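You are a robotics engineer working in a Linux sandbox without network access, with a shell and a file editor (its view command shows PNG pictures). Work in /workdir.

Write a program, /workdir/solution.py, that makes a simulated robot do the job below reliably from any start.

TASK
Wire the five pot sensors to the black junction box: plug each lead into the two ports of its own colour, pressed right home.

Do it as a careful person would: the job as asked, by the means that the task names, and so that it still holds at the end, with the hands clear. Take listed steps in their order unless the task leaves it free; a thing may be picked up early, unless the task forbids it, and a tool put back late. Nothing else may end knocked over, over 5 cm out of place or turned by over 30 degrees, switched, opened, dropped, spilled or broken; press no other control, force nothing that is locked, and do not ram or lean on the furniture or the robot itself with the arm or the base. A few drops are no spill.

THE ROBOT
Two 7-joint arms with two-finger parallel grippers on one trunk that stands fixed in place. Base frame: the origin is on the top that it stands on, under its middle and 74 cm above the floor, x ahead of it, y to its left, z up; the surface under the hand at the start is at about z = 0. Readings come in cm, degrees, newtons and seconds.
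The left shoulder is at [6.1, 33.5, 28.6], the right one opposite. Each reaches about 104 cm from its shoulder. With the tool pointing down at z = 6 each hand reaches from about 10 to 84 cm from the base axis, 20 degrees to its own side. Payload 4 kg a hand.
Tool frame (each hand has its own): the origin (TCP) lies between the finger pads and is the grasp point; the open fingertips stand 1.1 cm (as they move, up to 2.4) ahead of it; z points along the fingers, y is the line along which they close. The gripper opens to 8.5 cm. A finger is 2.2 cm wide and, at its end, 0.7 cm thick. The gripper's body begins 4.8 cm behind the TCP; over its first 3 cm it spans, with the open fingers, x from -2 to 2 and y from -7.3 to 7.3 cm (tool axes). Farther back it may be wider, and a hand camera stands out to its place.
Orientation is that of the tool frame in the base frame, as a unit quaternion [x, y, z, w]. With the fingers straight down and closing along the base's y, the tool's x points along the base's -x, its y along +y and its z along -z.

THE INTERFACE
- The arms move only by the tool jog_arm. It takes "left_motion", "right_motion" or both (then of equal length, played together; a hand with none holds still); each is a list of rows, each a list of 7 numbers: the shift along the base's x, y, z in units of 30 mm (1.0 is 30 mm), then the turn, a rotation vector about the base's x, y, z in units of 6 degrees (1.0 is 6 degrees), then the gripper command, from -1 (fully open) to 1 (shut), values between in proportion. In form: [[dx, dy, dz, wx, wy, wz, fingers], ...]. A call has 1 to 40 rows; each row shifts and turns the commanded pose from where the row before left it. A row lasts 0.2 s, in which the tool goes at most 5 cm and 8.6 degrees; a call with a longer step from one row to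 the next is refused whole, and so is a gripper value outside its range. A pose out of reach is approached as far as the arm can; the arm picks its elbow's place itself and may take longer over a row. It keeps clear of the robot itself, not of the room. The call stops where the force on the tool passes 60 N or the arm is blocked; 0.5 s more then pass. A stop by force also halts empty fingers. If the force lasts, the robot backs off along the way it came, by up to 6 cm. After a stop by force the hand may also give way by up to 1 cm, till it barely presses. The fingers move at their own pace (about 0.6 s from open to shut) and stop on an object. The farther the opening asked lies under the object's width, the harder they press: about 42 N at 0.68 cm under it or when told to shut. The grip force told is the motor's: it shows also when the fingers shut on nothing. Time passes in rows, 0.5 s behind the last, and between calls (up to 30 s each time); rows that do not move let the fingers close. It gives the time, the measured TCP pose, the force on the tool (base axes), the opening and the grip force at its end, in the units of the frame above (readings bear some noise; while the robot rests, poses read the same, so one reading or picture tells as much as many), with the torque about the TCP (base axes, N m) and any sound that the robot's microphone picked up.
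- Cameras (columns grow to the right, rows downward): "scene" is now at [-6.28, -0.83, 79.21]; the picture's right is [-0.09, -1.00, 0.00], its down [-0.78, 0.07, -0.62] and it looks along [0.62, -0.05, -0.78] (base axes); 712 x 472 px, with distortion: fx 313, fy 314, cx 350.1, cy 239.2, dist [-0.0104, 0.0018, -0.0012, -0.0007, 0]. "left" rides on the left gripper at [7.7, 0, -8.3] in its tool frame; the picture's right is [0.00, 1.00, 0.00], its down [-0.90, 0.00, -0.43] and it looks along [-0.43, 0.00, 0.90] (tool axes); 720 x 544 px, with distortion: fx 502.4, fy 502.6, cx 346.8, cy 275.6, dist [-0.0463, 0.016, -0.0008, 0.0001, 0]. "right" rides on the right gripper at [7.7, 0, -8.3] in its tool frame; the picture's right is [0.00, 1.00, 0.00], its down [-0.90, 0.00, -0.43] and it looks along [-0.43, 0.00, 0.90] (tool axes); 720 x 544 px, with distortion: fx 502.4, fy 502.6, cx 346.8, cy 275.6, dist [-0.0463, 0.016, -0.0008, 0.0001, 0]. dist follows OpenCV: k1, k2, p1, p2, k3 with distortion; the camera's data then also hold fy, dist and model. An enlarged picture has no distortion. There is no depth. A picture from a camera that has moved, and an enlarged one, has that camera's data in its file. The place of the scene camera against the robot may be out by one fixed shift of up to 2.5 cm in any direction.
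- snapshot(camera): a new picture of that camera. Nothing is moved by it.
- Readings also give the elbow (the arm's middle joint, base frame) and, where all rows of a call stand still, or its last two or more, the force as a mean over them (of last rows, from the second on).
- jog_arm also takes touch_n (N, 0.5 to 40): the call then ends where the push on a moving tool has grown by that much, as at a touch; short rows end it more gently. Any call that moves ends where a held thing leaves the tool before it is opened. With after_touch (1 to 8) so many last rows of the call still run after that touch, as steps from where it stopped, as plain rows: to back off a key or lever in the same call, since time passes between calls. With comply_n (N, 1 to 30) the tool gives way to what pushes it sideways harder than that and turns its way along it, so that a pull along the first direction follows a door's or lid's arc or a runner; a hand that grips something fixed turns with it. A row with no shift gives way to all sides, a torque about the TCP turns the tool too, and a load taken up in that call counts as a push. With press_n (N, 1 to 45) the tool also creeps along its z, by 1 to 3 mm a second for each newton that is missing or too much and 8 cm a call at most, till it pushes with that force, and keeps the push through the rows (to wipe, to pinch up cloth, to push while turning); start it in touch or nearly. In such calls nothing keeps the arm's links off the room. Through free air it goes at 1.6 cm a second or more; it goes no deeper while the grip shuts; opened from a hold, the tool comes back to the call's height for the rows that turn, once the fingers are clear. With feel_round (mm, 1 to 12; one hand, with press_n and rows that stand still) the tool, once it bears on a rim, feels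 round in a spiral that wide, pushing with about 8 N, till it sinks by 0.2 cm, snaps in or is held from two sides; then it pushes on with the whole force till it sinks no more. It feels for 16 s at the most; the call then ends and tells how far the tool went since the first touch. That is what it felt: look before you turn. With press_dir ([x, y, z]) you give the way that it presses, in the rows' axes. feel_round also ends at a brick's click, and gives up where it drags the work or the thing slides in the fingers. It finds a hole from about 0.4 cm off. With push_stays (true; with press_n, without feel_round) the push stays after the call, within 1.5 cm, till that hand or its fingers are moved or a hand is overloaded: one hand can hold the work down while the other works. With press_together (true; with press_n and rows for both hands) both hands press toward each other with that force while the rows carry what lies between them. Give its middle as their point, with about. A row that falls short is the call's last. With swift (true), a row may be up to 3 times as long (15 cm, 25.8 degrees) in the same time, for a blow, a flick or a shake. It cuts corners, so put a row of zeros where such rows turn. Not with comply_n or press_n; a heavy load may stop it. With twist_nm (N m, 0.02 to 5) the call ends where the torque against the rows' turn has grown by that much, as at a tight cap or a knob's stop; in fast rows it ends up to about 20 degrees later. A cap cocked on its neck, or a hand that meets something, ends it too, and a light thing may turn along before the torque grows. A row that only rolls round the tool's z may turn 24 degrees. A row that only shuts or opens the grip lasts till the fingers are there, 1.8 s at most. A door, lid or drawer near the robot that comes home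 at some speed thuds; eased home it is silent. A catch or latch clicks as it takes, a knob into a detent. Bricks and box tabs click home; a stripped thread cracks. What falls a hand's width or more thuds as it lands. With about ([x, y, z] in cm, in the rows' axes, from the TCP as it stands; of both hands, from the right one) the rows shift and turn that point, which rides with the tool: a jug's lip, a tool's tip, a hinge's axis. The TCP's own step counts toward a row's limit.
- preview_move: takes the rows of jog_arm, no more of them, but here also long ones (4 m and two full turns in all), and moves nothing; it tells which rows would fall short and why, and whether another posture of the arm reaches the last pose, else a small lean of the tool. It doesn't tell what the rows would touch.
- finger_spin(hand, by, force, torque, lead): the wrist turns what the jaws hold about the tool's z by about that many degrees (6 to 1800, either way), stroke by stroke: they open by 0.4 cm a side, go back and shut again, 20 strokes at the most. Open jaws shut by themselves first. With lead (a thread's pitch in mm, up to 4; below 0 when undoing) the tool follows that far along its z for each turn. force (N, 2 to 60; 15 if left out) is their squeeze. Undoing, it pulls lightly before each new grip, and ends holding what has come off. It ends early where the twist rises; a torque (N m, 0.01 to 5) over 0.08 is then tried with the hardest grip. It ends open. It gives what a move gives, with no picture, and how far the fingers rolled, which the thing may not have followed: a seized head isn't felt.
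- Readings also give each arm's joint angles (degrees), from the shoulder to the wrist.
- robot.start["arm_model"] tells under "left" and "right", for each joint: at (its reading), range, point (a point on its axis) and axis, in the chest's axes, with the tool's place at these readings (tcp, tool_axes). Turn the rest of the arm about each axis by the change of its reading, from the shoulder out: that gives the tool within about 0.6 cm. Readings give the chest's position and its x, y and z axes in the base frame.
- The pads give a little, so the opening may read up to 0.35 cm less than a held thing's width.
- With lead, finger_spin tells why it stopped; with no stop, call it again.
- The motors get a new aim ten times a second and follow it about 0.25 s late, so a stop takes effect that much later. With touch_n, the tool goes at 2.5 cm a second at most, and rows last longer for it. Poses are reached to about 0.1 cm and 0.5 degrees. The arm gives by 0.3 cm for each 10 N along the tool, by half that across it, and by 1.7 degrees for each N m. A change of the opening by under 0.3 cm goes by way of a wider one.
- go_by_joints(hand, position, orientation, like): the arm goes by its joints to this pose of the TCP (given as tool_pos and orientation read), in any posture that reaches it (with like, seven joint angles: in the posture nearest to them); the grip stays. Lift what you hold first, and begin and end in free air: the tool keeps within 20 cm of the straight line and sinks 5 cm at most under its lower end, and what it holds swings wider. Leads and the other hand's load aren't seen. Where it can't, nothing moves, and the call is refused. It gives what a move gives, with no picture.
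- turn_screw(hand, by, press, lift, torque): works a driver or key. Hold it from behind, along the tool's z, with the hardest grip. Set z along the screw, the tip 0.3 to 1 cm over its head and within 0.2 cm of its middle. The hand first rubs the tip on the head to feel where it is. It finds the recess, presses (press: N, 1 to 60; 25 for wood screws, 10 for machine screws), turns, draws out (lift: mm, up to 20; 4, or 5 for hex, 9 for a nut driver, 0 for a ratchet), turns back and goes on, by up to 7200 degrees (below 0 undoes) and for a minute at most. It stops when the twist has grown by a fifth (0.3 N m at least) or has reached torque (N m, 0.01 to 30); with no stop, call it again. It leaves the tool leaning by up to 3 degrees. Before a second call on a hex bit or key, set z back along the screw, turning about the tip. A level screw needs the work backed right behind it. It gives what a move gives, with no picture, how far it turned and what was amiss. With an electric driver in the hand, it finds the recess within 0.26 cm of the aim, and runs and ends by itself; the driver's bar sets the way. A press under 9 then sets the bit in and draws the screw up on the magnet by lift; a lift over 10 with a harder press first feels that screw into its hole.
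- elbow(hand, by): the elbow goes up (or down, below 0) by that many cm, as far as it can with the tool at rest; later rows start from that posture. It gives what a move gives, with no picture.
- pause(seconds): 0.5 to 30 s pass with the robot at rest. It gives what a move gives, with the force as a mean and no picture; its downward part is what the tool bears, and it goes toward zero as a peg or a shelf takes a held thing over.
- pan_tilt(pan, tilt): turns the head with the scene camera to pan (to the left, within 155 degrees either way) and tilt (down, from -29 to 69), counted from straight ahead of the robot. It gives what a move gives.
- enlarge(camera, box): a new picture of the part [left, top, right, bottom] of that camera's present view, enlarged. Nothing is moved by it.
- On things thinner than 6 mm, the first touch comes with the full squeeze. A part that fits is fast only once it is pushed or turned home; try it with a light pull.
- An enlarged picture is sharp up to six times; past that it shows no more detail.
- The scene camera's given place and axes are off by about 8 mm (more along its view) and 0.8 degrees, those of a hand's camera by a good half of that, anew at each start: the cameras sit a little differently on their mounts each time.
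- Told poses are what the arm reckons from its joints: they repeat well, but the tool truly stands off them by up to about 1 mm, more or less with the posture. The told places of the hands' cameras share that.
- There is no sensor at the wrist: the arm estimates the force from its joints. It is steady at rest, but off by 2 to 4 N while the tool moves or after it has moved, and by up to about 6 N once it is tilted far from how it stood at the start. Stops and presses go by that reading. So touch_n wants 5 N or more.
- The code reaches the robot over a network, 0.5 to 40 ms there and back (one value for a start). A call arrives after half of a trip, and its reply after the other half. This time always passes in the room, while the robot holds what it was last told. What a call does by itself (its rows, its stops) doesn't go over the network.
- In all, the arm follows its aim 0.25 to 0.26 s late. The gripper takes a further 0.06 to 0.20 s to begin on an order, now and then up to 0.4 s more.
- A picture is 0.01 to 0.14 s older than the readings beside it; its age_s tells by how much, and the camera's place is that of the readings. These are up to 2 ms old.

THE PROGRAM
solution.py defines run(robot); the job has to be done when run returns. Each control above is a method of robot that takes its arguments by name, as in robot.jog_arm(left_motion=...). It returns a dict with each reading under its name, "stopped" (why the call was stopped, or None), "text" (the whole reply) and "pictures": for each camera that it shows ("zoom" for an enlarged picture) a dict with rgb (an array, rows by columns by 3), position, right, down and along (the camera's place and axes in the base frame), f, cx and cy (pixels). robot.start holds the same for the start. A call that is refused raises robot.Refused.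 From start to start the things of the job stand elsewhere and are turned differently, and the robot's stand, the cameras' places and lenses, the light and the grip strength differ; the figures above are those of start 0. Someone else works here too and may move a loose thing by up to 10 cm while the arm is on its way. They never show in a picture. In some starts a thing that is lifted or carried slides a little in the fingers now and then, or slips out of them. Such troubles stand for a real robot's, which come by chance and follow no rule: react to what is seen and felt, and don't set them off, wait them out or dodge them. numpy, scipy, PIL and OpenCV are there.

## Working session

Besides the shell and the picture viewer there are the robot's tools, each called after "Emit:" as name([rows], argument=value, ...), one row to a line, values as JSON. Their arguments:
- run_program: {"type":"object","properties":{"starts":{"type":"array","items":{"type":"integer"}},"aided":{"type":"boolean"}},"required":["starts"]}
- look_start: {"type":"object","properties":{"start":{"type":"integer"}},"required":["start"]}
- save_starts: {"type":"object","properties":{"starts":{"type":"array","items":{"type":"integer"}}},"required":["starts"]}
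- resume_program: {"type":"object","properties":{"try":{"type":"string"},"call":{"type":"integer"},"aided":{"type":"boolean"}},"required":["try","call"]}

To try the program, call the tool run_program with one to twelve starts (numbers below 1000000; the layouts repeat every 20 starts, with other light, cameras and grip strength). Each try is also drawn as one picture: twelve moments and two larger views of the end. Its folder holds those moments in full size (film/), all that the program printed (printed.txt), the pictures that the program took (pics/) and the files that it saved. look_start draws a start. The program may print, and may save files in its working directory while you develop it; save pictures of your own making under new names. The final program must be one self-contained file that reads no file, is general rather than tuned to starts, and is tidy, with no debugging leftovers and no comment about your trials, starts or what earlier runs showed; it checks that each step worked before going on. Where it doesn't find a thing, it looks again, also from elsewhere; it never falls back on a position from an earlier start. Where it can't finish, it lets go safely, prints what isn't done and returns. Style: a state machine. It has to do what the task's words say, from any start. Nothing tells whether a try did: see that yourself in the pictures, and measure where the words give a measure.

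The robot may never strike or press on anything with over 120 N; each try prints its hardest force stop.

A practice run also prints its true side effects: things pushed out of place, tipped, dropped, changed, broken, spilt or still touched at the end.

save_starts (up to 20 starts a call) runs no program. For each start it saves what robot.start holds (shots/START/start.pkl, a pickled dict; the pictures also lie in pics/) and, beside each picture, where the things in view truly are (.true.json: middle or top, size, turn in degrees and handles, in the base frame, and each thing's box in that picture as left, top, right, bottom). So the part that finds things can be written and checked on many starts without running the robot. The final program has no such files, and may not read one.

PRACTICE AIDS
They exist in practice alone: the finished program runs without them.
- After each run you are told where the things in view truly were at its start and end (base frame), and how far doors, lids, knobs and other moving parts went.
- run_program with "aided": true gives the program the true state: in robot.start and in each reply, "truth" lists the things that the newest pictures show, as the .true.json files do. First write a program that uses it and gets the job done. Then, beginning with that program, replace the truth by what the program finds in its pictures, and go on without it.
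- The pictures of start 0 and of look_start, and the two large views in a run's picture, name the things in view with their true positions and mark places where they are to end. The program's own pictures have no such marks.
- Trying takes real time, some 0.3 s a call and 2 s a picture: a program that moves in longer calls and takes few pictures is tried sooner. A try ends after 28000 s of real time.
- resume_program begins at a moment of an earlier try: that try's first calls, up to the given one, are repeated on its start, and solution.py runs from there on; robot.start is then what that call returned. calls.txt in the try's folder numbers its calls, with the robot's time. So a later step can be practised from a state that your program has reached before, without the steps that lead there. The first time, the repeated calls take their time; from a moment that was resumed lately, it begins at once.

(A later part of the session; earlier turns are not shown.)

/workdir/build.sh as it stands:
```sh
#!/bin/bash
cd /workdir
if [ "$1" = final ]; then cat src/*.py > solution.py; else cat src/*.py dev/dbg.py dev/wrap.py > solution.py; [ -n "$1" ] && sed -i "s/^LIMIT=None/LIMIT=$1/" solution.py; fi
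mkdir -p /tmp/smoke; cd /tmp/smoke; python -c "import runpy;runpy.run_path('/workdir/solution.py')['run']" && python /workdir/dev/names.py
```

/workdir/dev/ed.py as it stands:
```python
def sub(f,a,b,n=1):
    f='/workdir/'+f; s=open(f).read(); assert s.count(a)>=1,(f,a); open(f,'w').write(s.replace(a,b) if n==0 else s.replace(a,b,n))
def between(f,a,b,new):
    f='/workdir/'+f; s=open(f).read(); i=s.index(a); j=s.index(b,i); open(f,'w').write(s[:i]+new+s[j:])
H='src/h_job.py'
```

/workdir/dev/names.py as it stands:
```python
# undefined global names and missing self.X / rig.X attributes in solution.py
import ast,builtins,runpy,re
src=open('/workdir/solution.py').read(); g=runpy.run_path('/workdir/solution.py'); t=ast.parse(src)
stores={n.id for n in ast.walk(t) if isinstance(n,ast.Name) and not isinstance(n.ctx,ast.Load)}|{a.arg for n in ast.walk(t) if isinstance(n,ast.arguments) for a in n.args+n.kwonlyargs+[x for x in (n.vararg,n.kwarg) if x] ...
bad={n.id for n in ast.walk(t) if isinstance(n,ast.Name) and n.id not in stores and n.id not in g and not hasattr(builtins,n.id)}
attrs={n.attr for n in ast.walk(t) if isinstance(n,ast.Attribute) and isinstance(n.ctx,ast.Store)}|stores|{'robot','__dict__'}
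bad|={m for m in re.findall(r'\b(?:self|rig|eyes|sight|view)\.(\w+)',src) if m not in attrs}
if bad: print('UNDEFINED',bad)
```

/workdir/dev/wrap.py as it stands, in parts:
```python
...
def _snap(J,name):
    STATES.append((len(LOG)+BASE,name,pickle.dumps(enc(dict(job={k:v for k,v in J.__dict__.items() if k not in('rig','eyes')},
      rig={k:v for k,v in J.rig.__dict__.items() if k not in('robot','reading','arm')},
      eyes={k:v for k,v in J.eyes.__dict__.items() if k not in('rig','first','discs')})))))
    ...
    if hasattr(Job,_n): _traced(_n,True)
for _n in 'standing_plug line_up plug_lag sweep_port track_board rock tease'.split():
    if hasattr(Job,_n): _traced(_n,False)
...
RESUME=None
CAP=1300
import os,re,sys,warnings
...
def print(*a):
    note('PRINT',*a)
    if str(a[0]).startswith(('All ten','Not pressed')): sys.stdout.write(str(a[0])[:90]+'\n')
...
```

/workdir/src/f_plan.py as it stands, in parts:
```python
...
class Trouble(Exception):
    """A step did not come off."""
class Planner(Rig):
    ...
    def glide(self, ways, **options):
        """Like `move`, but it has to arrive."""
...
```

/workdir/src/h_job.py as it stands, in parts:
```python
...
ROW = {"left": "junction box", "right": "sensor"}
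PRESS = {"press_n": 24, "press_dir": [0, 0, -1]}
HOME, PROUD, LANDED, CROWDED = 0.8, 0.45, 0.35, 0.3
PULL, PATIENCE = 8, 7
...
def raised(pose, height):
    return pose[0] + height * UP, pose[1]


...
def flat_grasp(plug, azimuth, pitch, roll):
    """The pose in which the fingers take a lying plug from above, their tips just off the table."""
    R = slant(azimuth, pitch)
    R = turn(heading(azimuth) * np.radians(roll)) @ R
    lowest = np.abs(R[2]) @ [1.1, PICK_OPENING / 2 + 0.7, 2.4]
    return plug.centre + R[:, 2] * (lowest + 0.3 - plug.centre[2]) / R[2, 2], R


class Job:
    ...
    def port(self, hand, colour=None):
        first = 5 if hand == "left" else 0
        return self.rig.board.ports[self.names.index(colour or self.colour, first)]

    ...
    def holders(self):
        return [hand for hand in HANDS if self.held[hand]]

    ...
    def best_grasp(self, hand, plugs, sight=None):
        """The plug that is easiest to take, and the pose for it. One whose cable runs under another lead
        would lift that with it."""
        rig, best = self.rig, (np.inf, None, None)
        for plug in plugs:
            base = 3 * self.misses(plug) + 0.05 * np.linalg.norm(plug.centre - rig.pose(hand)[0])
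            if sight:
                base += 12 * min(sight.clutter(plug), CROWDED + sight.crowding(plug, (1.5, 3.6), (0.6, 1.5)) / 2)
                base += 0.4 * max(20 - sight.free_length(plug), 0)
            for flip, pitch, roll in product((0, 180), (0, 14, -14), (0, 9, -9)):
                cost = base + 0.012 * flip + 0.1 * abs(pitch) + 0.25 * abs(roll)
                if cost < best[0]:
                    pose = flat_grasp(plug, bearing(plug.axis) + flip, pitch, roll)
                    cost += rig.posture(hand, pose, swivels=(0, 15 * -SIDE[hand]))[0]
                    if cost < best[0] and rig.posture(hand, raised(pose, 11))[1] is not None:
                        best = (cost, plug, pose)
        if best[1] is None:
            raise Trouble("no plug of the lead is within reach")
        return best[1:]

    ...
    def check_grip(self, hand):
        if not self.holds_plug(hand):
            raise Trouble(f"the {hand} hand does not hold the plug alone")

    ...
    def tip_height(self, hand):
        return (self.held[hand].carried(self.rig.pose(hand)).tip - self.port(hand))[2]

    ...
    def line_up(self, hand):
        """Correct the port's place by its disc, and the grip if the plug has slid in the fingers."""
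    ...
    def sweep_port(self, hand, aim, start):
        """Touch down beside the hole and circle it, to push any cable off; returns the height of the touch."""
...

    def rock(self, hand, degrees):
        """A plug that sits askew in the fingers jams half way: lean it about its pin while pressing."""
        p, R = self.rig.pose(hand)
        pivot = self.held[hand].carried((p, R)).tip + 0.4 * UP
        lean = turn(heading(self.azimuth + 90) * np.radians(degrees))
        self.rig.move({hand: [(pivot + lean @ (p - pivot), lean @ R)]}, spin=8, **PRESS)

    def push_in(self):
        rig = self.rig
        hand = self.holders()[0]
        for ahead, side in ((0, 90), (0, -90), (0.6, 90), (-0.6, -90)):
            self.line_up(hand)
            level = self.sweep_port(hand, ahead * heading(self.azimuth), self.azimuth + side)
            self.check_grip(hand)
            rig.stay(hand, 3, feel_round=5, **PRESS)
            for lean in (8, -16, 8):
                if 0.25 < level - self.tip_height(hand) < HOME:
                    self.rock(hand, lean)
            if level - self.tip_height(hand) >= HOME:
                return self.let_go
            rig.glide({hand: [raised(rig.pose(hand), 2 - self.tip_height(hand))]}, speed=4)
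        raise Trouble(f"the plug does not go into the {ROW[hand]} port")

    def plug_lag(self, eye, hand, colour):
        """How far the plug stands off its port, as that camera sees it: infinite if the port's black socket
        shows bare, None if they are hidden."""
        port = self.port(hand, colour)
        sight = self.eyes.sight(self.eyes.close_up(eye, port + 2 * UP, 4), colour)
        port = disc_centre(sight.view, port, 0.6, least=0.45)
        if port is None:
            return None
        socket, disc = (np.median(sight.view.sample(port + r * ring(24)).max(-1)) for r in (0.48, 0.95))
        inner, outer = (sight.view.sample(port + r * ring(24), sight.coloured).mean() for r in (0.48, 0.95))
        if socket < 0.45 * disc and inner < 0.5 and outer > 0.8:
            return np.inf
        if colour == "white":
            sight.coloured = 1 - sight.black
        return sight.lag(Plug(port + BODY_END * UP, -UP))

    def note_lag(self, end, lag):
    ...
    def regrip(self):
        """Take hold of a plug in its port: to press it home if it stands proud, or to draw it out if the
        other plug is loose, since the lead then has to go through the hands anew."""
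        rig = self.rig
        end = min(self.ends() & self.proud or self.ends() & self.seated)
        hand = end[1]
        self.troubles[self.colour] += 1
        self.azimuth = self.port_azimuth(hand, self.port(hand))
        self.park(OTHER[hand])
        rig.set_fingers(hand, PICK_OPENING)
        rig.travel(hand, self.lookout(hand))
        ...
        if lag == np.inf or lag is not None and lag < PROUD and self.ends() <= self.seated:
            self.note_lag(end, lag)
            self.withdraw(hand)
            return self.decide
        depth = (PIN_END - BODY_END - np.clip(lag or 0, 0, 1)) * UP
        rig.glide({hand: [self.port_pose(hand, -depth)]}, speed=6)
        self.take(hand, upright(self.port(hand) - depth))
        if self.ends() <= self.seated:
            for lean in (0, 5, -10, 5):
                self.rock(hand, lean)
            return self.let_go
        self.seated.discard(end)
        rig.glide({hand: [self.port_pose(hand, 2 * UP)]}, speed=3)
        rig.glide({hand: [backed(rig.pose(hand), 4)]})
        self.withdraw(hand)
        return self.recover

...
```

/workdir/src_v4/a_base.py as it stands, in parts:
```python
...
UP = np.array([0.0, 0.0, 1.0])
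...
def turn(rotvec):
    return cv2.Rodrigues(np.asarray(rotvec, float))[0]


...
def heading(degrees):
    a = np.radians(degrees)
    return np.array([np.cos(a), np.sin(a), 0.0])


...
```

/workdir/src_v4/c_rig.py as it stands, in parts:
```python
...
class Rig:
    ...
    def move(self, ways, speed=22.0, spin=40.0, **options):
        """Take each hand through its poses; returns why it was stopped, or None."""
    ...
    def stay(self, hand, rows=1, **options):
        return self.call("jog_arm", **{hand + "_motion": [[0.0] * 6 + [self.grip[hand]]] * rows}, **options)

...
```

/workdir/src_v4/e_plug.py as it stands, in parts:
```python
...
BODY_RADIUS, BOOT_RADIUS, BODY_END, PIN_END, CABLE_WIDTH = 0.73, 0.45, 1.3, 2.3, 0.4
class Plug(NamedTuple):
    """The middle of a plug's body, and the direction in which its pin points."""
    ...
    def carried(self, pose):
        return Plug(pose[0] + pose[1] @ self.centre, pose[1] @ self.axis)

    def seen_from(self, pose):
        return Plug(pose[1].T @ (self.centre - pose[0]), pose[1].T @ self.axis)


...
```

```bash
cd /workdir; cat src/e_plug.py
```

```text
# --------------------------------------------------------------------------- plugs in pictures

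TINTS = {"red": (0.90, -0.40, -0.50), "yellow": (0.82, 0.70, -1.52), "green": (-0.47, 0.74, -0.27),
         "blue": (-0.76, -0.10, 0.86), "white": (0.0, 0.0, 0.0)}
WOOD_TINT = np.float32([0.24, 0.04, -0.28])
BODY_RADIUS, BOOT_RADIUS, BODY_END, PIN_END, CABLE_WIDTH = 0.73, 0.45, 1.3, 2.3, 0.4


class Plug(NamedTuple):
    """The middle of a plug's body, and the direction in which its pin points."""
    centre: np.ndarray
    axis: np.ndarray

    @property
    def tip(self):
        return self.centre + PIN_END * self.axis

    def carried(self, pose):
        return Plug(pose[0] + pose[1] @ self.centre, pose[1] @ self.axis)

    def seen_from(self, pose):
        return Plug(pose[1].T @ (self.centre - pose[0]), pose[1].T @ self.axis)


def ramp(values, low, high):
    return np.clip((values - low) / (high - low), 0, 1).astype(np.float32)


class Sight:
    """A view sorted into what has one lead's colour and what is as black as a plug's boot."""

    def __init__(self, view, colour, white):
        self.view, self.colour, self.white = view, colour, white
        self.rgb = cv2.GaussianBlur(view.rgb.astype(np.float32), (0, 0), 0.7)
        hue, bright = tint(self.rgb) - white, self.rgb.max(2)
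        level = np.percentile(bright[::8, ::8], 70)
        self.black = 1 - ramp(bright / level, 0.3, 0.55)
        self.wood = 1 - ramp(np.linalg.norm(hue - WOOD_TINT, axis=2), 0.14, 0.22)
        if colour == "white":
            self.coloured = (1 - ramp(np.linalg.norm(hue, axis=2), 0.10, 0.26)) * ramp(bright / level, 0.4, 0.8)
        else:
            strength = np.linalg.norm(TINTS[colour])
            along = hue @ unit(TINTS[colour])
            across = np.sqrt(np.maximum((hue ** 2).sum(2) - along ** 2, 0))
            if colour == "green":  # light off the table turns it olive
                across = np.maximum(across - 0.4, 0)
            self.coloured = ramp((along - 1.5 * across) / strength ** 2, 0.16, 0.36)

    def add_dull(self):
        """A plug that stands is lit by the table, which dulls its colour, but it stays unlike the wood round it."""
        small = cv2.resize(self.view.rgb, None, fx=0.25, fy=0.25, interpolation=cv2.INTER_AREA)
        ground = cv2.resize(cv2.medianBlur(small, 61), tuple(self.view.size)).astype(np.float32)
        rgb = cv2.GaussianBlur(self.rgb, (0, 0), 1.2)
        hue, wood = tint(rgb) - self.white, tint(ground) - self.white
        if self.colour == "white":
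            shade = np.minimum(np.abs(np.log((rgb.max(2) + 1) / (ground.max(2) + 1))), 0.3)
            dull = ramp((wood - hue) @ unit(WOOD_TINT) + 0.12 * shade, 0.04, 0.08) * (1 - self.black)
        else:
            aim = unit(TINTS[self.colour])
            dull = ramp(hue @ aim - np.maximum(wood @ aim, 0), 0.15, 0.28) * (hue @ aim > 0.7 * np.linalg.norm(hue, axis=2))
            self.black *= 1 - dull
        self.coloured = np.maximum(self.coloured, dull)

    def likeness(self, centres, axes):
        """How much the picture looks like a plug at each of these places: about 1 where it is one."""
        side = unit(np.cross(axes, centres - self.view.position))

        def mean(layer, along, across):
            s, w = np.array([(s, w) for s in along for w in across]).T[:, :, None]
            return self.view.sample(centres[:, None] + s * axes[:, None] + w * side[:, None], layer).mean(1)

        return (0.7 * mean(self.coloured, (-1.05, -0.5, 0, 0.5, 1.05), (-0.5, 0, 0.5))
                - 0.3 * mean(self.coloured, (-1, 0, 1), (-1.05, 1.05))
                - 0.2 * mean(self.coloured, (1.85, -1.9), (-0.55, 0.55))
                + 0.3 * mean(self.black, (-1.75, -2.0), (-0.1, 0.1))
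                + 0.1 * mean(self.coloured, (-2.7, -3.0), (0,)))

    def blobs(self, z):
        """Points at height z behind those patches of the colour that are thick enough and lie amid wood."""
        depth = cv2.distanceTransform((self.coloured > 0.5).astype(np.uint8), cv2.DIST_L2, 5)
        rows, columns = np.nonzero((depth > 2) & (depth >= ndimage.maximum_filter(depth, 9)))
        order = np.argsort(-depth[rows, columns])[:400]
        points = []
        for row, column in zip(rows[order], columns[order]):
            point = self.view.on_level(np.array([column, row]), z)
            if (point is not None and 0.33 < depth[row, column] / self.view.scale(point) < 1.6
                    and all(np.linalg.norm(point - other) > 1.0 for other in points)
                    and self.view.sample(point + 2.6 * ring(24), self.wood).mean() > 0.4):
                points.append(point)
        return points

    def best_near(self, point, axes, offsets):
        centres = np.repeat(point + offsets, len(axes), axis=0)
        axes = np.tile(axes, (len(offsets), 1))
        likeness = self.likeness(centres, axes)
        return float(likeness.max()), Plug(centres[likeness.argmax()], axes[likeness.argmax()])

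    def plugs(self, z, axes, wanted, least=0.8):
        """Plugs with their middles at height z and their pins along one of the axes, the likeliest first."""
        offsets = level_grid((-0.75, -0.75), (0.8, 0.8), 0.25, 0).reshape(-1, 3)
        found = [self.best_near(point, axes, offsets) for point in self.blobs(z) if wanted(point)]
        plugs = []
        for likeness, plug in sorted(found, key=lambda option: -option[0]):
            if (likeness > least and self.view.shows(plug.centre + np.outer([-2.6, 2.6], plug.axis)).all()
                    and all(np.linalg.norm(plug.centre - other.centre) > 1.3 for other in plugs)):
                plugs.append(plug)
        return plugs

    def lying(self, wanted):
        fits = [fit_plug(self, plug, lying_flat) for plug in self.plugs(0.7, ring(36), wanted)]
        return [plug for plug, share in fits if share > 0.45][:2]

    def standing(self, spot):
        """The likeliest plug that stands on its pin near the spot, or None."""
        self.add_dull()
        axes = unit(level_grid((-0.45, -0.45), (0.5, 0.5), 0.15, -1).reshape(-1, 3))
        for plug in self.plugs(PIN_END, axes, lambda point: np.linalg.norm(point - spot) < 12, 0.65)[:1]:
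            return fit_plug(self, plug, lambda p: [p.tip[2] / 0.05, *p.axis[:2] / 0.3])[0]
        return None

    def lag(self, plug):
        """How far behind that place along its axis a plug shows, by the foot of its black boot; None if it does not."""
        side = unit(np.cross(plug.axis, plug.centre - self.view.position))
        lags = np.arange(-1.6, 2.0, 0.02)
        foot = plug.centre - np.outer(BODY_END + lags, plug.axis) + BOOT_RADIUS * np.cross(plug.axis, side)
        strip = foot[:, None] + np.outer((-0.12, 0, 0.12), side)
        bright = np.log(self.view.sample(strip, self.rgb).max(-1) + 8).mean(1)
        coloured = self.view.sample(strip, self.coloured).mean(1)
        places = np.arange(45, len(lags) - 25)
        step = np.array([bright[i - 8:i].mean() - (bright[i + 1:i + 9].mean() + bright[i + 1:i + 25].mean()) / 2
                         for i in places])
        body = np.array([coloured[i - 45:i - 2].mean() for i in places])
        best = np.argmax(step * body)
        return float(lags[places[best]]) if step[best] > 0.4 and body[best] > 0.5 else None

    def crowding(self, plug, along, across):
        """How much of the table is covered on both sides of a lying plug, within these two ranges."""
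        side = np.cross(plug.axis, UP)
        patch = [plug.centre + s * plug.axis + sign * w * side
                 for s in np.linspace(*along, 13) for w in np.linspace(*across, 9) for sign in (-1, 1)]
        return float(2 * self.view.sample(np.array(patch), np.clip(1 - self.wood - self.black, 0, 1)).mean())

    def clutter(self, plug):
        """How much else lies where the fingers come down beside a lying plug, or across the plug itself."""
        back = plug.centre + np.outer(np.linspace(-1.1, 1.1, 13), plug.axis) + 0.5 * UP
        return self.crowding(plug, (-1.2, 1.2), (1.1, 2.3)) + 1 - float(self.view.sample(back, self.coloured).mean())

    def free_length(self, plug):
        """How far a lying plug's cable runs before anything lies across it."""
        parts = cv2.connectedComponents((self.coloured > 0.5).astype(np.uint8))[1]
        stub = plug.centre - 3.0 * plug.axis - 0.3 * UP + 0.4 * ring(16)
        columns, rows = np.clip(self.view.project(stub), 0, self.view.size - 1).astype(int).T
        found = parts[rows, columns]
        if not found.any():
            return 0.0
        area = np.sum(parts == np.bincount(found[found > 0]).argmax()) / self.view.scale(plug.centre) ** 2
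        return float(area / CABLE_WIDTH)

    def edges(self, plug, reach):
        """Points of the plug's outline, the outline's normals in the picture, and where the edge shows."""
        points, outward, on_boot = outline(plug, self.view.position)
        pixels = self.view.project(points)
        normals = unit(self.view.project(points + 0.05 * outward) - pixels)
        scale = self.view.scale(plug.centre)
        steps = np.linspace(-1, 1, 61) * (reach + 0.12) * scale
        where = pixels[:, None] + steps[:, None] * normals[:, None]
        profile = np.where(on_boot[:, None], pick_out(self.black, where), pick_out(self.coloured, where))
        width = max(int(round(0.12 * scale / (steps[1] - steps[0]))), 2)
        fall = ndimage.correlate1d(profile, np.r_[np.ones(width), 0, -np.ones(width)] / width, mode="nearest")
        peak = (fall * (1 - 0.3 * np.abs(steps / steps[-1]))).argmax(1)
        clear = (fall[np.arange(len(peak)), peak] > 0.3) & self.view.shows(points)
        fine = steps[peak, None] + np.linspace(-1, 1, 17) * max(0.07 * scale, 3)
        change = (np.diff(pick_out(self.rgb, pixels[:, None] + fine[..., None] * normals[:, None]), axis=1) ** 2).sum(2)
        along = ((fine[:, 1:] + fine[:, :-1]) / 2 * change).sum(1) / (change.sum(1) + 1e-9)
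        return points[clear], normals[clear], (pixels + along[:, None] * normals)[clear], len(points)


def outline(plug, eye):
    """Points on a plug's outline as seen from `eye`, their outward directions, and which lie on the boot."""
    ray = plug.centre - eye
    side = unit(np.cross(plug.axis, ray))
    away = np.cross(side, plug.axis)
    marks = [(s * plug.axis + w * BODY_RADIUS * side, w * side, 0) for s in np.linspace(-1.1, 1.1, 9) for w in (-1, 1)]
    for rim in (BODY_END * plug.axis, -BODY_END * plug.axis):
        faces_camera = (ray + rim) @ rim < 0
        for angle in np.radians((-60, -50, -42, 42, 50, 60) if faces_camera else np.arange(-54, 55, 12)):
            out = np.sin(angle) * side + np.cos(angle) * away * (1 if faces_camera else -1)
            normal = np.cross(np.cross(plug.axis, out), ray)
            marks.append((rim + (BODY_RADIUS - 0.04) * out, unit(normal * np.sign(normal @ rim)), 0))
    marks += [(s * plug.axis + w * (0.645 + 0.15 * s) * side, w * side, 1)
              for s in (-1.75, -1.9, -2.05, -2.2) for w in (-1, 1)]
    offsets, outward, on_boot = map(np.array, zip(*marks))
    return plug.centre + offsets, outward, on_boot


def fit_plug(sight, plug, prior):
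    """Fit a plug's outline to a sight. `prior` gives further misfits, in standard deviations.
    Returns the plug and the share of its outline that the sight bears out."""
    for reach in (0.45, 0.25, 0.12):
        points, normals, seen, count = sight.edges(plug, reach)
        square = np.linalg.svd(plug.axis[None])[2][1:]

        def moved(x):
            R = turn(x[3:] @ square)
            return Plug(plug.centre + x[:3], R @ plug.axis), R

        def gaps(x):
            new, R = moved(x)
            pixels = sight.view.project(new.centre + (points - plug.centre) @ R.T)
            return ((pixels - seen) * normals).sum(1) / sight.view.scale(plug.centre)

        def misfit(x):
            gap = gaps(x) / 0.04
            return np.r_[np.sign(gap) * np.sqrt(np.log1p(gap ** 2)), prior(moved(x)[0]), x / 3]

        x = least_squares(misfit, np.zeros(5), method="lm", max_nfev=120).x
        share = (np.abs(gaps(x)) < 0.09).sum() / count
        plug = moved(x)[0]
    return plug, share


def triangulate(places, plugs):
    """The plug that cameras at these places saw as these plugs; None if it cannot have stood still."""
    centres, axes = map(np.array, zip(*plugs))
    centre, rays = crossing(places, centres), unit(centres - places)
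    if np.linalg.norm(np.cross(rays, centre - places), axis=1).max() > 0.25:
        return None
    normals = unit(np.cross(rays, axes))
    return Plug(centre, unit(np.linalg.solve(normals.T @ normals + 0.03 * np.eye(3), axes.mean(0))))


def lying_flat(plug):
    return [(plug.centre[2] - 0.7) / 0.05, plug.axis[2] / 0.03]
```

```bash
cd /workdir/dev; python - <<'E'
from ed import *
sub(H,'''    return plug.centre + R[:, 2] * (lowest + 0.3 - plug.centre[2]) / R[2, 2], R''','''    return plug.centre + R[:, 2] * (lowest + (0.05 if pitch or roll else 0.25) - plug.centre[2]) / R[2, 2], R''')
sub(H,'0.1 * abs(pitch) + 0.25 * abs(roll)','0.25 * abs(pitch) + 0.5 * abs(roll)')
between(H,'    def rock(','    def plug_lag','''    def rock(self, hand, degrees):
        """Lean the plug about its pin while pressing."""
        p, R = self.rig.pose(hand)
        pivot = self.held[hand].carried((p, R)).tip + 0.4 * UP
        lean = turn(heading(self.azimuth + 90) * np.radians(degrees))
        self.rig.move({hand: [(pivot + lean @ (p - pivot), lean @ R)]}, spin=8, **PRESS)

    def square_up(self, hand):
        """A plug that has turned in the fingers jams half way. Its pin is in the hole, which tells how far it
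        has turned: lean the hand by as much."""
        pose, ahead = self.rig.pose(hand), heading(self.azimuth)
        plug = self.held[hand].carried(pose)
        shift = (self.port(hand) - plug.tip) * [1, 1, 0]
        sine = plug.axis @ ahead + shift @ ahead / PIN_END
        lean = np.clip(np.degrees(np.arcsin(np.clip(sine, -1, 1))), -16, 20)
        axis = turn(heading(self.azimuth + 90) * np.radians(-lean)) @ -UP
        self.held[hand] = Plug(plug.tip + shift - PIN_END * axis, axis).seen_from(pose)
        self.rock(hand, lean)

    def push_in(self):
        rig = self.rig
        hand = self.holders()[0]
        for ahead, side in ((0, 90), (0, -90), (0.7, 90), (-0.7, -90)):
            self.line_up(hand)
            level = self.sweep_port(hand, ahead * heading(self.azimuth), self.azimuth + side)
            depth = lambda: level - self.tip_height(hand)
            self.check_grip(hand)
            rig.stay(hand, 3, feel_round=5, **PRESS)
            if 0.25 < depth() < FLUSH:
                self.square_up(hand)
            for lean in (-7, 14, -7):
                if 0.25 < depth() < FLUSH:
                    self.rock(hand, lean)
            if depth() >= HOME:
                return self.let_go
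            rig.glide({hand: [raised(rig.pose(hand), 2 - self.tip_height(hand))]}, speed=4)
        raise Trouble(f"the plug does not go into the {ROW[hand]} port")

''')
sub(H,'HOME, PROUD, LANDED, CROWDED = 0.8, 0.45, 0.35, 0.3','HOME, FLUSH, PROUD, LANDED, CROWDED = 0.8, 0.89, 0.45, 0.35, 0.3')
sub('dev/wrap.py','rock tease','rock square_up tease')
E
cat resume.py; cd ..; python - <<'E'
import pickle
print([(n,s) for n,s,_ in pickle.load(open('runs/023_start200/states.pkl','rb'))][-8:])
E
```

```text
# python dev/resume.py RUN CALL [state]  -> embeds that moment into solution.py (run build.sh first)
import sys,pickle,glob,zlib,base64
d=glob.glob(f'/workdir/runs/{sys.argv[1]}')[0]; n=int(sys.argv[2])
start,L=pickle.load(open(d+'/log.pkl','rb')); base=pickle.load(open(d+'/cal.pkl','rb')).get('base',0)
S=[s for s in pickle.load(open(d+'/states.pkl','rb')) if s[0]==n][-1]
start=dict(start); start.pop('truth',None); start['pictures']={k:dict(p,rgb=p['rgb'].shape) for k,p in start['pictures'].items()}
r=[r for _,_,r in L[:n-base] if 'left_tool_pos' in r][-1]; start['_reading']={k:v for k,v in r.items() if k not in('pictures','truth')}
blob=base64.b64encode(zlib.compress(pickle.dumps((start,n,sys.argv[3] if len(sys.argv)>3 else S[1],S[2])))).decode()
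s=open('/workdir/solution.py').read().replace('\nRESUME=None\n',f'\nRESUME="{blob}"\n'); open('/workdir/solution.py','w').write(s); print('resume',S[1],n)
[(156, 'carry_to_port'), (159, 'push_in'), (165, 'let_go'), (171, 'carry_to_port'), (174, 'push_in'), (194, 'let_go'), (200, 'inspect'), (211, 'finish')]
```

```bash
cd /workdir; ./build.sh 2; python dev/resume.py 023_start200 174
```

```text
resume push_in 174
```

Emit:
resume_program(try="023_start200", call=174)

```text
start 200: the program ran to its end; ended at 388 s after 0 calls; force stops 0; side effects: red lead box is still touched; picture: runs/024_start200/film.png
truly, at the start (base frame, cm): red lead middle [73.1, 46.2, 0.2]; red plug middle [64.2, 39.5, 0.7], turned 117.0 degrees; red plug middle [62.4, 43.1, 0.7], turned 117.0 degrees; yellow lead middle [66.5, -34.9, 0.3]; yellow plug middle [58.7, -43.9, 0.7], turned 129.0 degrees; yellow plug middle [55.5, -36.9, 0.7], turned 117.0 degrees; green lead middle [29.9, -36.4, 0.3]; green plug middle [30.1, -25.3, 0.7], turned -10.0 degrees; green plug middle [34.0, -26.1, 0.7], turned -10.0 degrees; blue lead middle [62.8, -46.7, 0.9]; blue plug middle [52.5, -48.7, 0.7], turned -57.0 degrees; blue plug middle [54.0, -40.6, 0.8], turned 139.0 degrees; white lead middle [59.5, 46.1, 0.3]; white plug middle [48.3, 46.4, 0.7], turned 55.0 degrees; white plug middle [50.8, 49.5, 0.7], turned 53.0 degrees; sensor bar middle [54.3, 4.0, 2.7], turned 95.0 degrees
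truly, at the end (base frame, cm): red lead middle [54.8, -3.1, 7.6]; red plug middle [61.7, 0.1, 5.1], turned -89.0 degrees; red plug middle [53.8, -9.2, 8.3], turned -25.0 degrees; yellow lead middle [66.5, -34.9, 0.3]; yellow plug middle [55.5, -36.9, 0.7], turned 117.0 degrees; green lead middle [60.0, 2.6, 7.2]; green plug middle [62.1, -4.5, 5.2], turned -105.0 degrees; green plug middle [52.5, 3.9, 5.3], turned -13.0 degrees; blue lead middle [62.8, -46.7, 0.9]; blue plug middle [54.0, -40.6, 0.8], turned 139.0 degrees; white lead middle [59.5, 46.1, 0.3]; white plug middle [48.3, 46.4, 0.7], turned 56.0 degrees; white plug middle [50.8, 49.5, 0.7], turned 53.0 degrees; sensor bar middle [54.3, 4.0, 2.7], turned 95.0 degrees
crash
```

```bash
cd /workdir; cut -c1-200 runs/024*/dbg.txt | head -40
```

```text
/workdir/runs/024_start200 200
== red push_in held={'right': 'Plug([ 0.68 -0.    1.87],[0.58 0.   0.82])'}
** CRASH 'rig','eyes')}, |                                       ~~~~~~~~~~~~^^^^^^^^^^^^^^^^^^^^^^^^^^^^^^^^^^^^^^^^^^^^^^^^^^^^^^^^^^^^^^^^^^^^^^^^^^^^ |       rig={k:v for k,v in J.rig.__dict__.ite
```

```bash
cd /workdir; tail -1 runs/024*/dbg.txt | cut -c200-900
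```

```text
ems() if k not in('robot','reading','arm')}, |       ^^^^^^^^^^^^^^^^^^^^^^^^^^^^^^^^^^^^^^^^^^^^^^^^^^^^^^^^^^^^^^^^^^^^^^^^^^^^^^^^^ |       eyes={k:v for k,v in J.eyes.__dict__.items() if k not in('rig','first','discs')}))))) |       ^^^^^^^^^^^^^^^^^^^^^^^^^^^^^^^^^^^^^^^^^^^^^^^^^^^^^^^^^^^^^^^^^^^^^^^^^^^^^^^^^^^ | _pickle.PicklingError: Can't pickle <class '<run_path>.Job'>: import of module '<run_path>' failed | 
```

```bash
cd /workdir; sed -i "s/if k not in('rig','eyes')}/if k not in('rig','eyes','survey')}/" dev/wrap.py; ./build.sh 2; python dev/resume.py 023_start200 174
```

```text
resume push_in 174
```

Emit:
resume_program(try="023_start200", call=174)

```text
start 200: the program ran to its end; ended at 449 s after 26 calls; force stops 0; side effects: none; picture: runs/025_start200/film.png
truly, at the start (base frame, cm): red lead middle [73.1, 46.2, 0.2]; red plug middle [64.2, 39.5, 0.7], turned 117.0 degrees; red plug middle [62.4, 43.1, 0.7], turned 117.0 degrees; yellow lead middle [66.5, -34.9, 0.3]; yellow plug middle [58.7, -43.9, 0.7], turned 129.0 degrees; yellow plug middle [55.5, -36.9, 0.7], turned 117.0 degrees; green lead middle [29.9, -36.4, 0.3]; green plug middle [30.1, -25.3, 0.7], turned -10.0 degrees; green plug middle [34.0, -26.1, 0.7], turned -10.0 degrees; blue lead middle [62.8, -46.7, 0.9]; blue plug middle [52.5, -48.7, 0.7], turned -57.0 degrees; blue plug middle [54.0, -40.6, 0.8], turned 139.0 degrees; white lead middle [59.5, 46.1, 0.3]; white plug middle [48.3, 46.4, 0.7], turned 55.0 degrees; white plug middle [50.8, 49.5, 0.7], turned 53.0 degrees; sensor bar middle [54.3, 4.0, 2.7], turned 95.0 degrees
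truly, at the end (base frame, cm): red lead middle [54.5, -2.1, 6.2]; red plug middle [61.7, 0.1, 5.1], turned -89.0 degrees; red plug middle [53.7, -8.8, 5.4], turned -26.0 degrees; yellow lead middle [66.5, -34.9, 0.3]; yellow plug middle [58.7, -43.9, 0.7], turned 129.0 degrees; yellow plug middle [55.5, -36.9, 0.7], turned 117.0 degrees; green lead middle [60.0, 2.6, 7.2]; green plug middle [62.1, -4.5, 5.2], turned -105.0 degrees; green plug middle [52.5, 3.9, 5.3], turned -13.0 degrees; blue lead middle [62.8, -46.7, 0.9]; blue plug middle [52.5, -48.7, 0.7], turned -57.0 degrees; blue plug middle [54.0, -40.6, 0.8], turned 139.0 degrees; white lead middle [59.5, 46.1, 0.3]; white plug middle [48.3, 46.4, 0.7], turned 56.0 degrees; white plug middle [50.8, 49.5, 0.7], turned 53.0 degrees; sensor bar middle [54.3, 4.0, 2.7], turned 95.0 degrees
Not pressed home: the yellow lead's junction box plug, the yellow lead's sensor plug, the
```

```bash
cd /workdir; cut -c1-200 runs/025*/dbg.txt | head -40
```

```text
/workdir/runs/025_start200 200
== red push_in held={'right': 'Plug([ 0.68 -0.    1.87],[0.58 0.   0.82])'}
#175 enlarge 1.3s
-- line_up['right'] -> None TRUTH 
#176 jog_arm 3.6s t=389.5 R[53.4, -7.69, 8.98] F[0.1, 0.9, -1.2] w1.35/43.5 J[50, 41, 5, 105, 58, 36, 60]
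#177 jog_arm 4.6s t=391.6 R[53.47, -7.65, 8.24] F[0.2, -0.4, 0.4] w1.35/43.5 J[49, 42, 5, 104, 58, 36, 61] !! stopped in row 8 (right hand): the force on the tool changed by as much as was asked; the 
#178 jog_arm 11.7s t=396.7 R[53.15, -8.75, 8.27] F[-1.1, 0.6, 0.1] w1.35/44.7 J[50, 41, 6, 107, 60, 34, 58]
#179 jog_arm 1.8s t=397.4 R[53.16, -8.54, 8.42] F[-0.8, 1.4, -0.6] w1.35/44.0 J[49, 41, 5, 106, 59, 35, 59]
-- sweep_port['right'] -> 0.02 TRUTH 
#180 jog_arm 50.1s t=414.1 R[53.69, -8.59, 7.72] F[-2.2, 0.6, 0.1] w1.4/43.5 J[48, 44, 3, 103, 57, 40, 62] !! the right tool went since the first touch: [0.51, -0.04, -0.5] | stopped in row 3 (right h
#181 jog_arm 8.0s t=417.1 R[52.79, -8.2, 7.15] F[-7.7, 0.2, 21.3] w1.4/43.3 J[63, 50, 14, 107, 70, 42, 39] !! heard: snap
-- rock['right'] -> None TRUTH 
-- square_up['right'] -> None TRUTH 
-- tip -0.94
== red let_go held={'right': 'Plug([ 0.72 -0.13  1.93],[0.75 0.05 0.65])'}
#182 jog_arm 1.8s t=418.6 R[52.78, -8.2, 7.16] F[0.5, 1.7, -2.2] w2.65/0.1 J[63, 50, 14, 107, 70, 42, 38]
#183 jog_arm 1.1s t=420.0 R[49.56, -6.35, 9.23] F[1.1, 1.8, 0.0] w2.65/0.2 J[66, 47, 11, 107, 65, 47, 41]
#184 jog_arm 0.9s t=420.8 R[49.41, -6.45, 10.37] F[0.8, 1.0, -0.9] w2.65/0.0 J[66, 45, 11, 108, 65, 48, 42]
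#185 enlarge 1.2s
-- plug_lag['right', 'right', 'red'] -> 0.08 TRUTH 
#186 jog_arm 8.4s t=430.2 R[43.21, -6.84, 22.69] F[0.8, -1.6, -1.3] w2.65/0.0 J[58, 21, 0, 108, 44, 55, 70]
#187 jog_arm 0.7s t=431.0 R[43.2, -6.84, 22.67] F[1.1, -0.9, -1.0] w2.65/0.1 J[58, 21, 0, 108, 44, 55, 70]
== None inspect held={}
#188 jog_arm 0.7s t=431.7 L[40.05, 47.97, 30.03] F[-1.1, -0.4, 1.1] w2.65/0.1 J[-66, 16, -54, 96, 14, 75, -70]
#189 go_by_joints 1.7s t=433.5 R[41.92, 5.74, 28.54] F[-1.2, 0.7, -0.8] w2.65/0.0 J[65, 22, -1, 93, 40, 58, 90]
#190 snapshot 1.3s
-- track_board[] -> False TRUTH 
#191 enlarge 1.6s
-- plug_lag['right', 'left', 'green'] -> 0.02 TRUTH 
#192 enlarge 1.1s
-- plug_lag['right', 'right', 'green'] -> 0.06 TRUTH 
#193 enlarge 1.0s
-- plug_lag['right', 'left', 'red'] -> None TRUTH 
#194 enlarge 1.1s
-- plug_lag['right', 'right', 'red'] -> 0.04 TRUTH 
#195 go_by_joints 5.9s t=440.4 R[36.02, -23.97, 29.98] F[0.9, 0.4, 0.0] w2.65/0.0 J[-50, 12, -76, 104, 12, 73, 150]
#196 go_by_joints 4.7s t=444.2 L[48.21, 16.71, 28.59] F[-0.1, -0.4, 2.5] w2.65/0.1 J[2, 7, -1, 114, -41, 43, -101]
#197 snapshot 1.3s
-- track_board[] -> False TRUTH 
#198 enlarge 1.6s
```

```bash
cd /workdir/dev; python - <<'E'
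from ed import *
sub(H,'0.8, 0.89, 0.45, 0.35','0.8, 0.89, 0.32, 0.35')
sub(H,'''            for lean in (0, 5, -10, 5):
                self.rock(hand, lean)
            return self.let_go''','''            height = self.tip_height(hand)
            for lean in (0, 5, -10, 5):
                self.rock(hand, lean)
            if lag is not None and height - self.tip_height(hand) < 0.12:
                self.rock(hand, -min(20 * lag, 9))
            return self.let_go''')
sub(H,'''to press it home if it stands proud, or to draw it out if the
        other plug is loose, since the lead then has to go through the hands anew."""''','''to press it home if it stands proud or leans, or to draw it out if
        the other plug is loose, since the lead then has to go through the hands anew."""''')
sub('dev/wrap.py','CAP=1300','CAP=1500')
E
cd ..; ./build.sh
```

```text
(no output)
```

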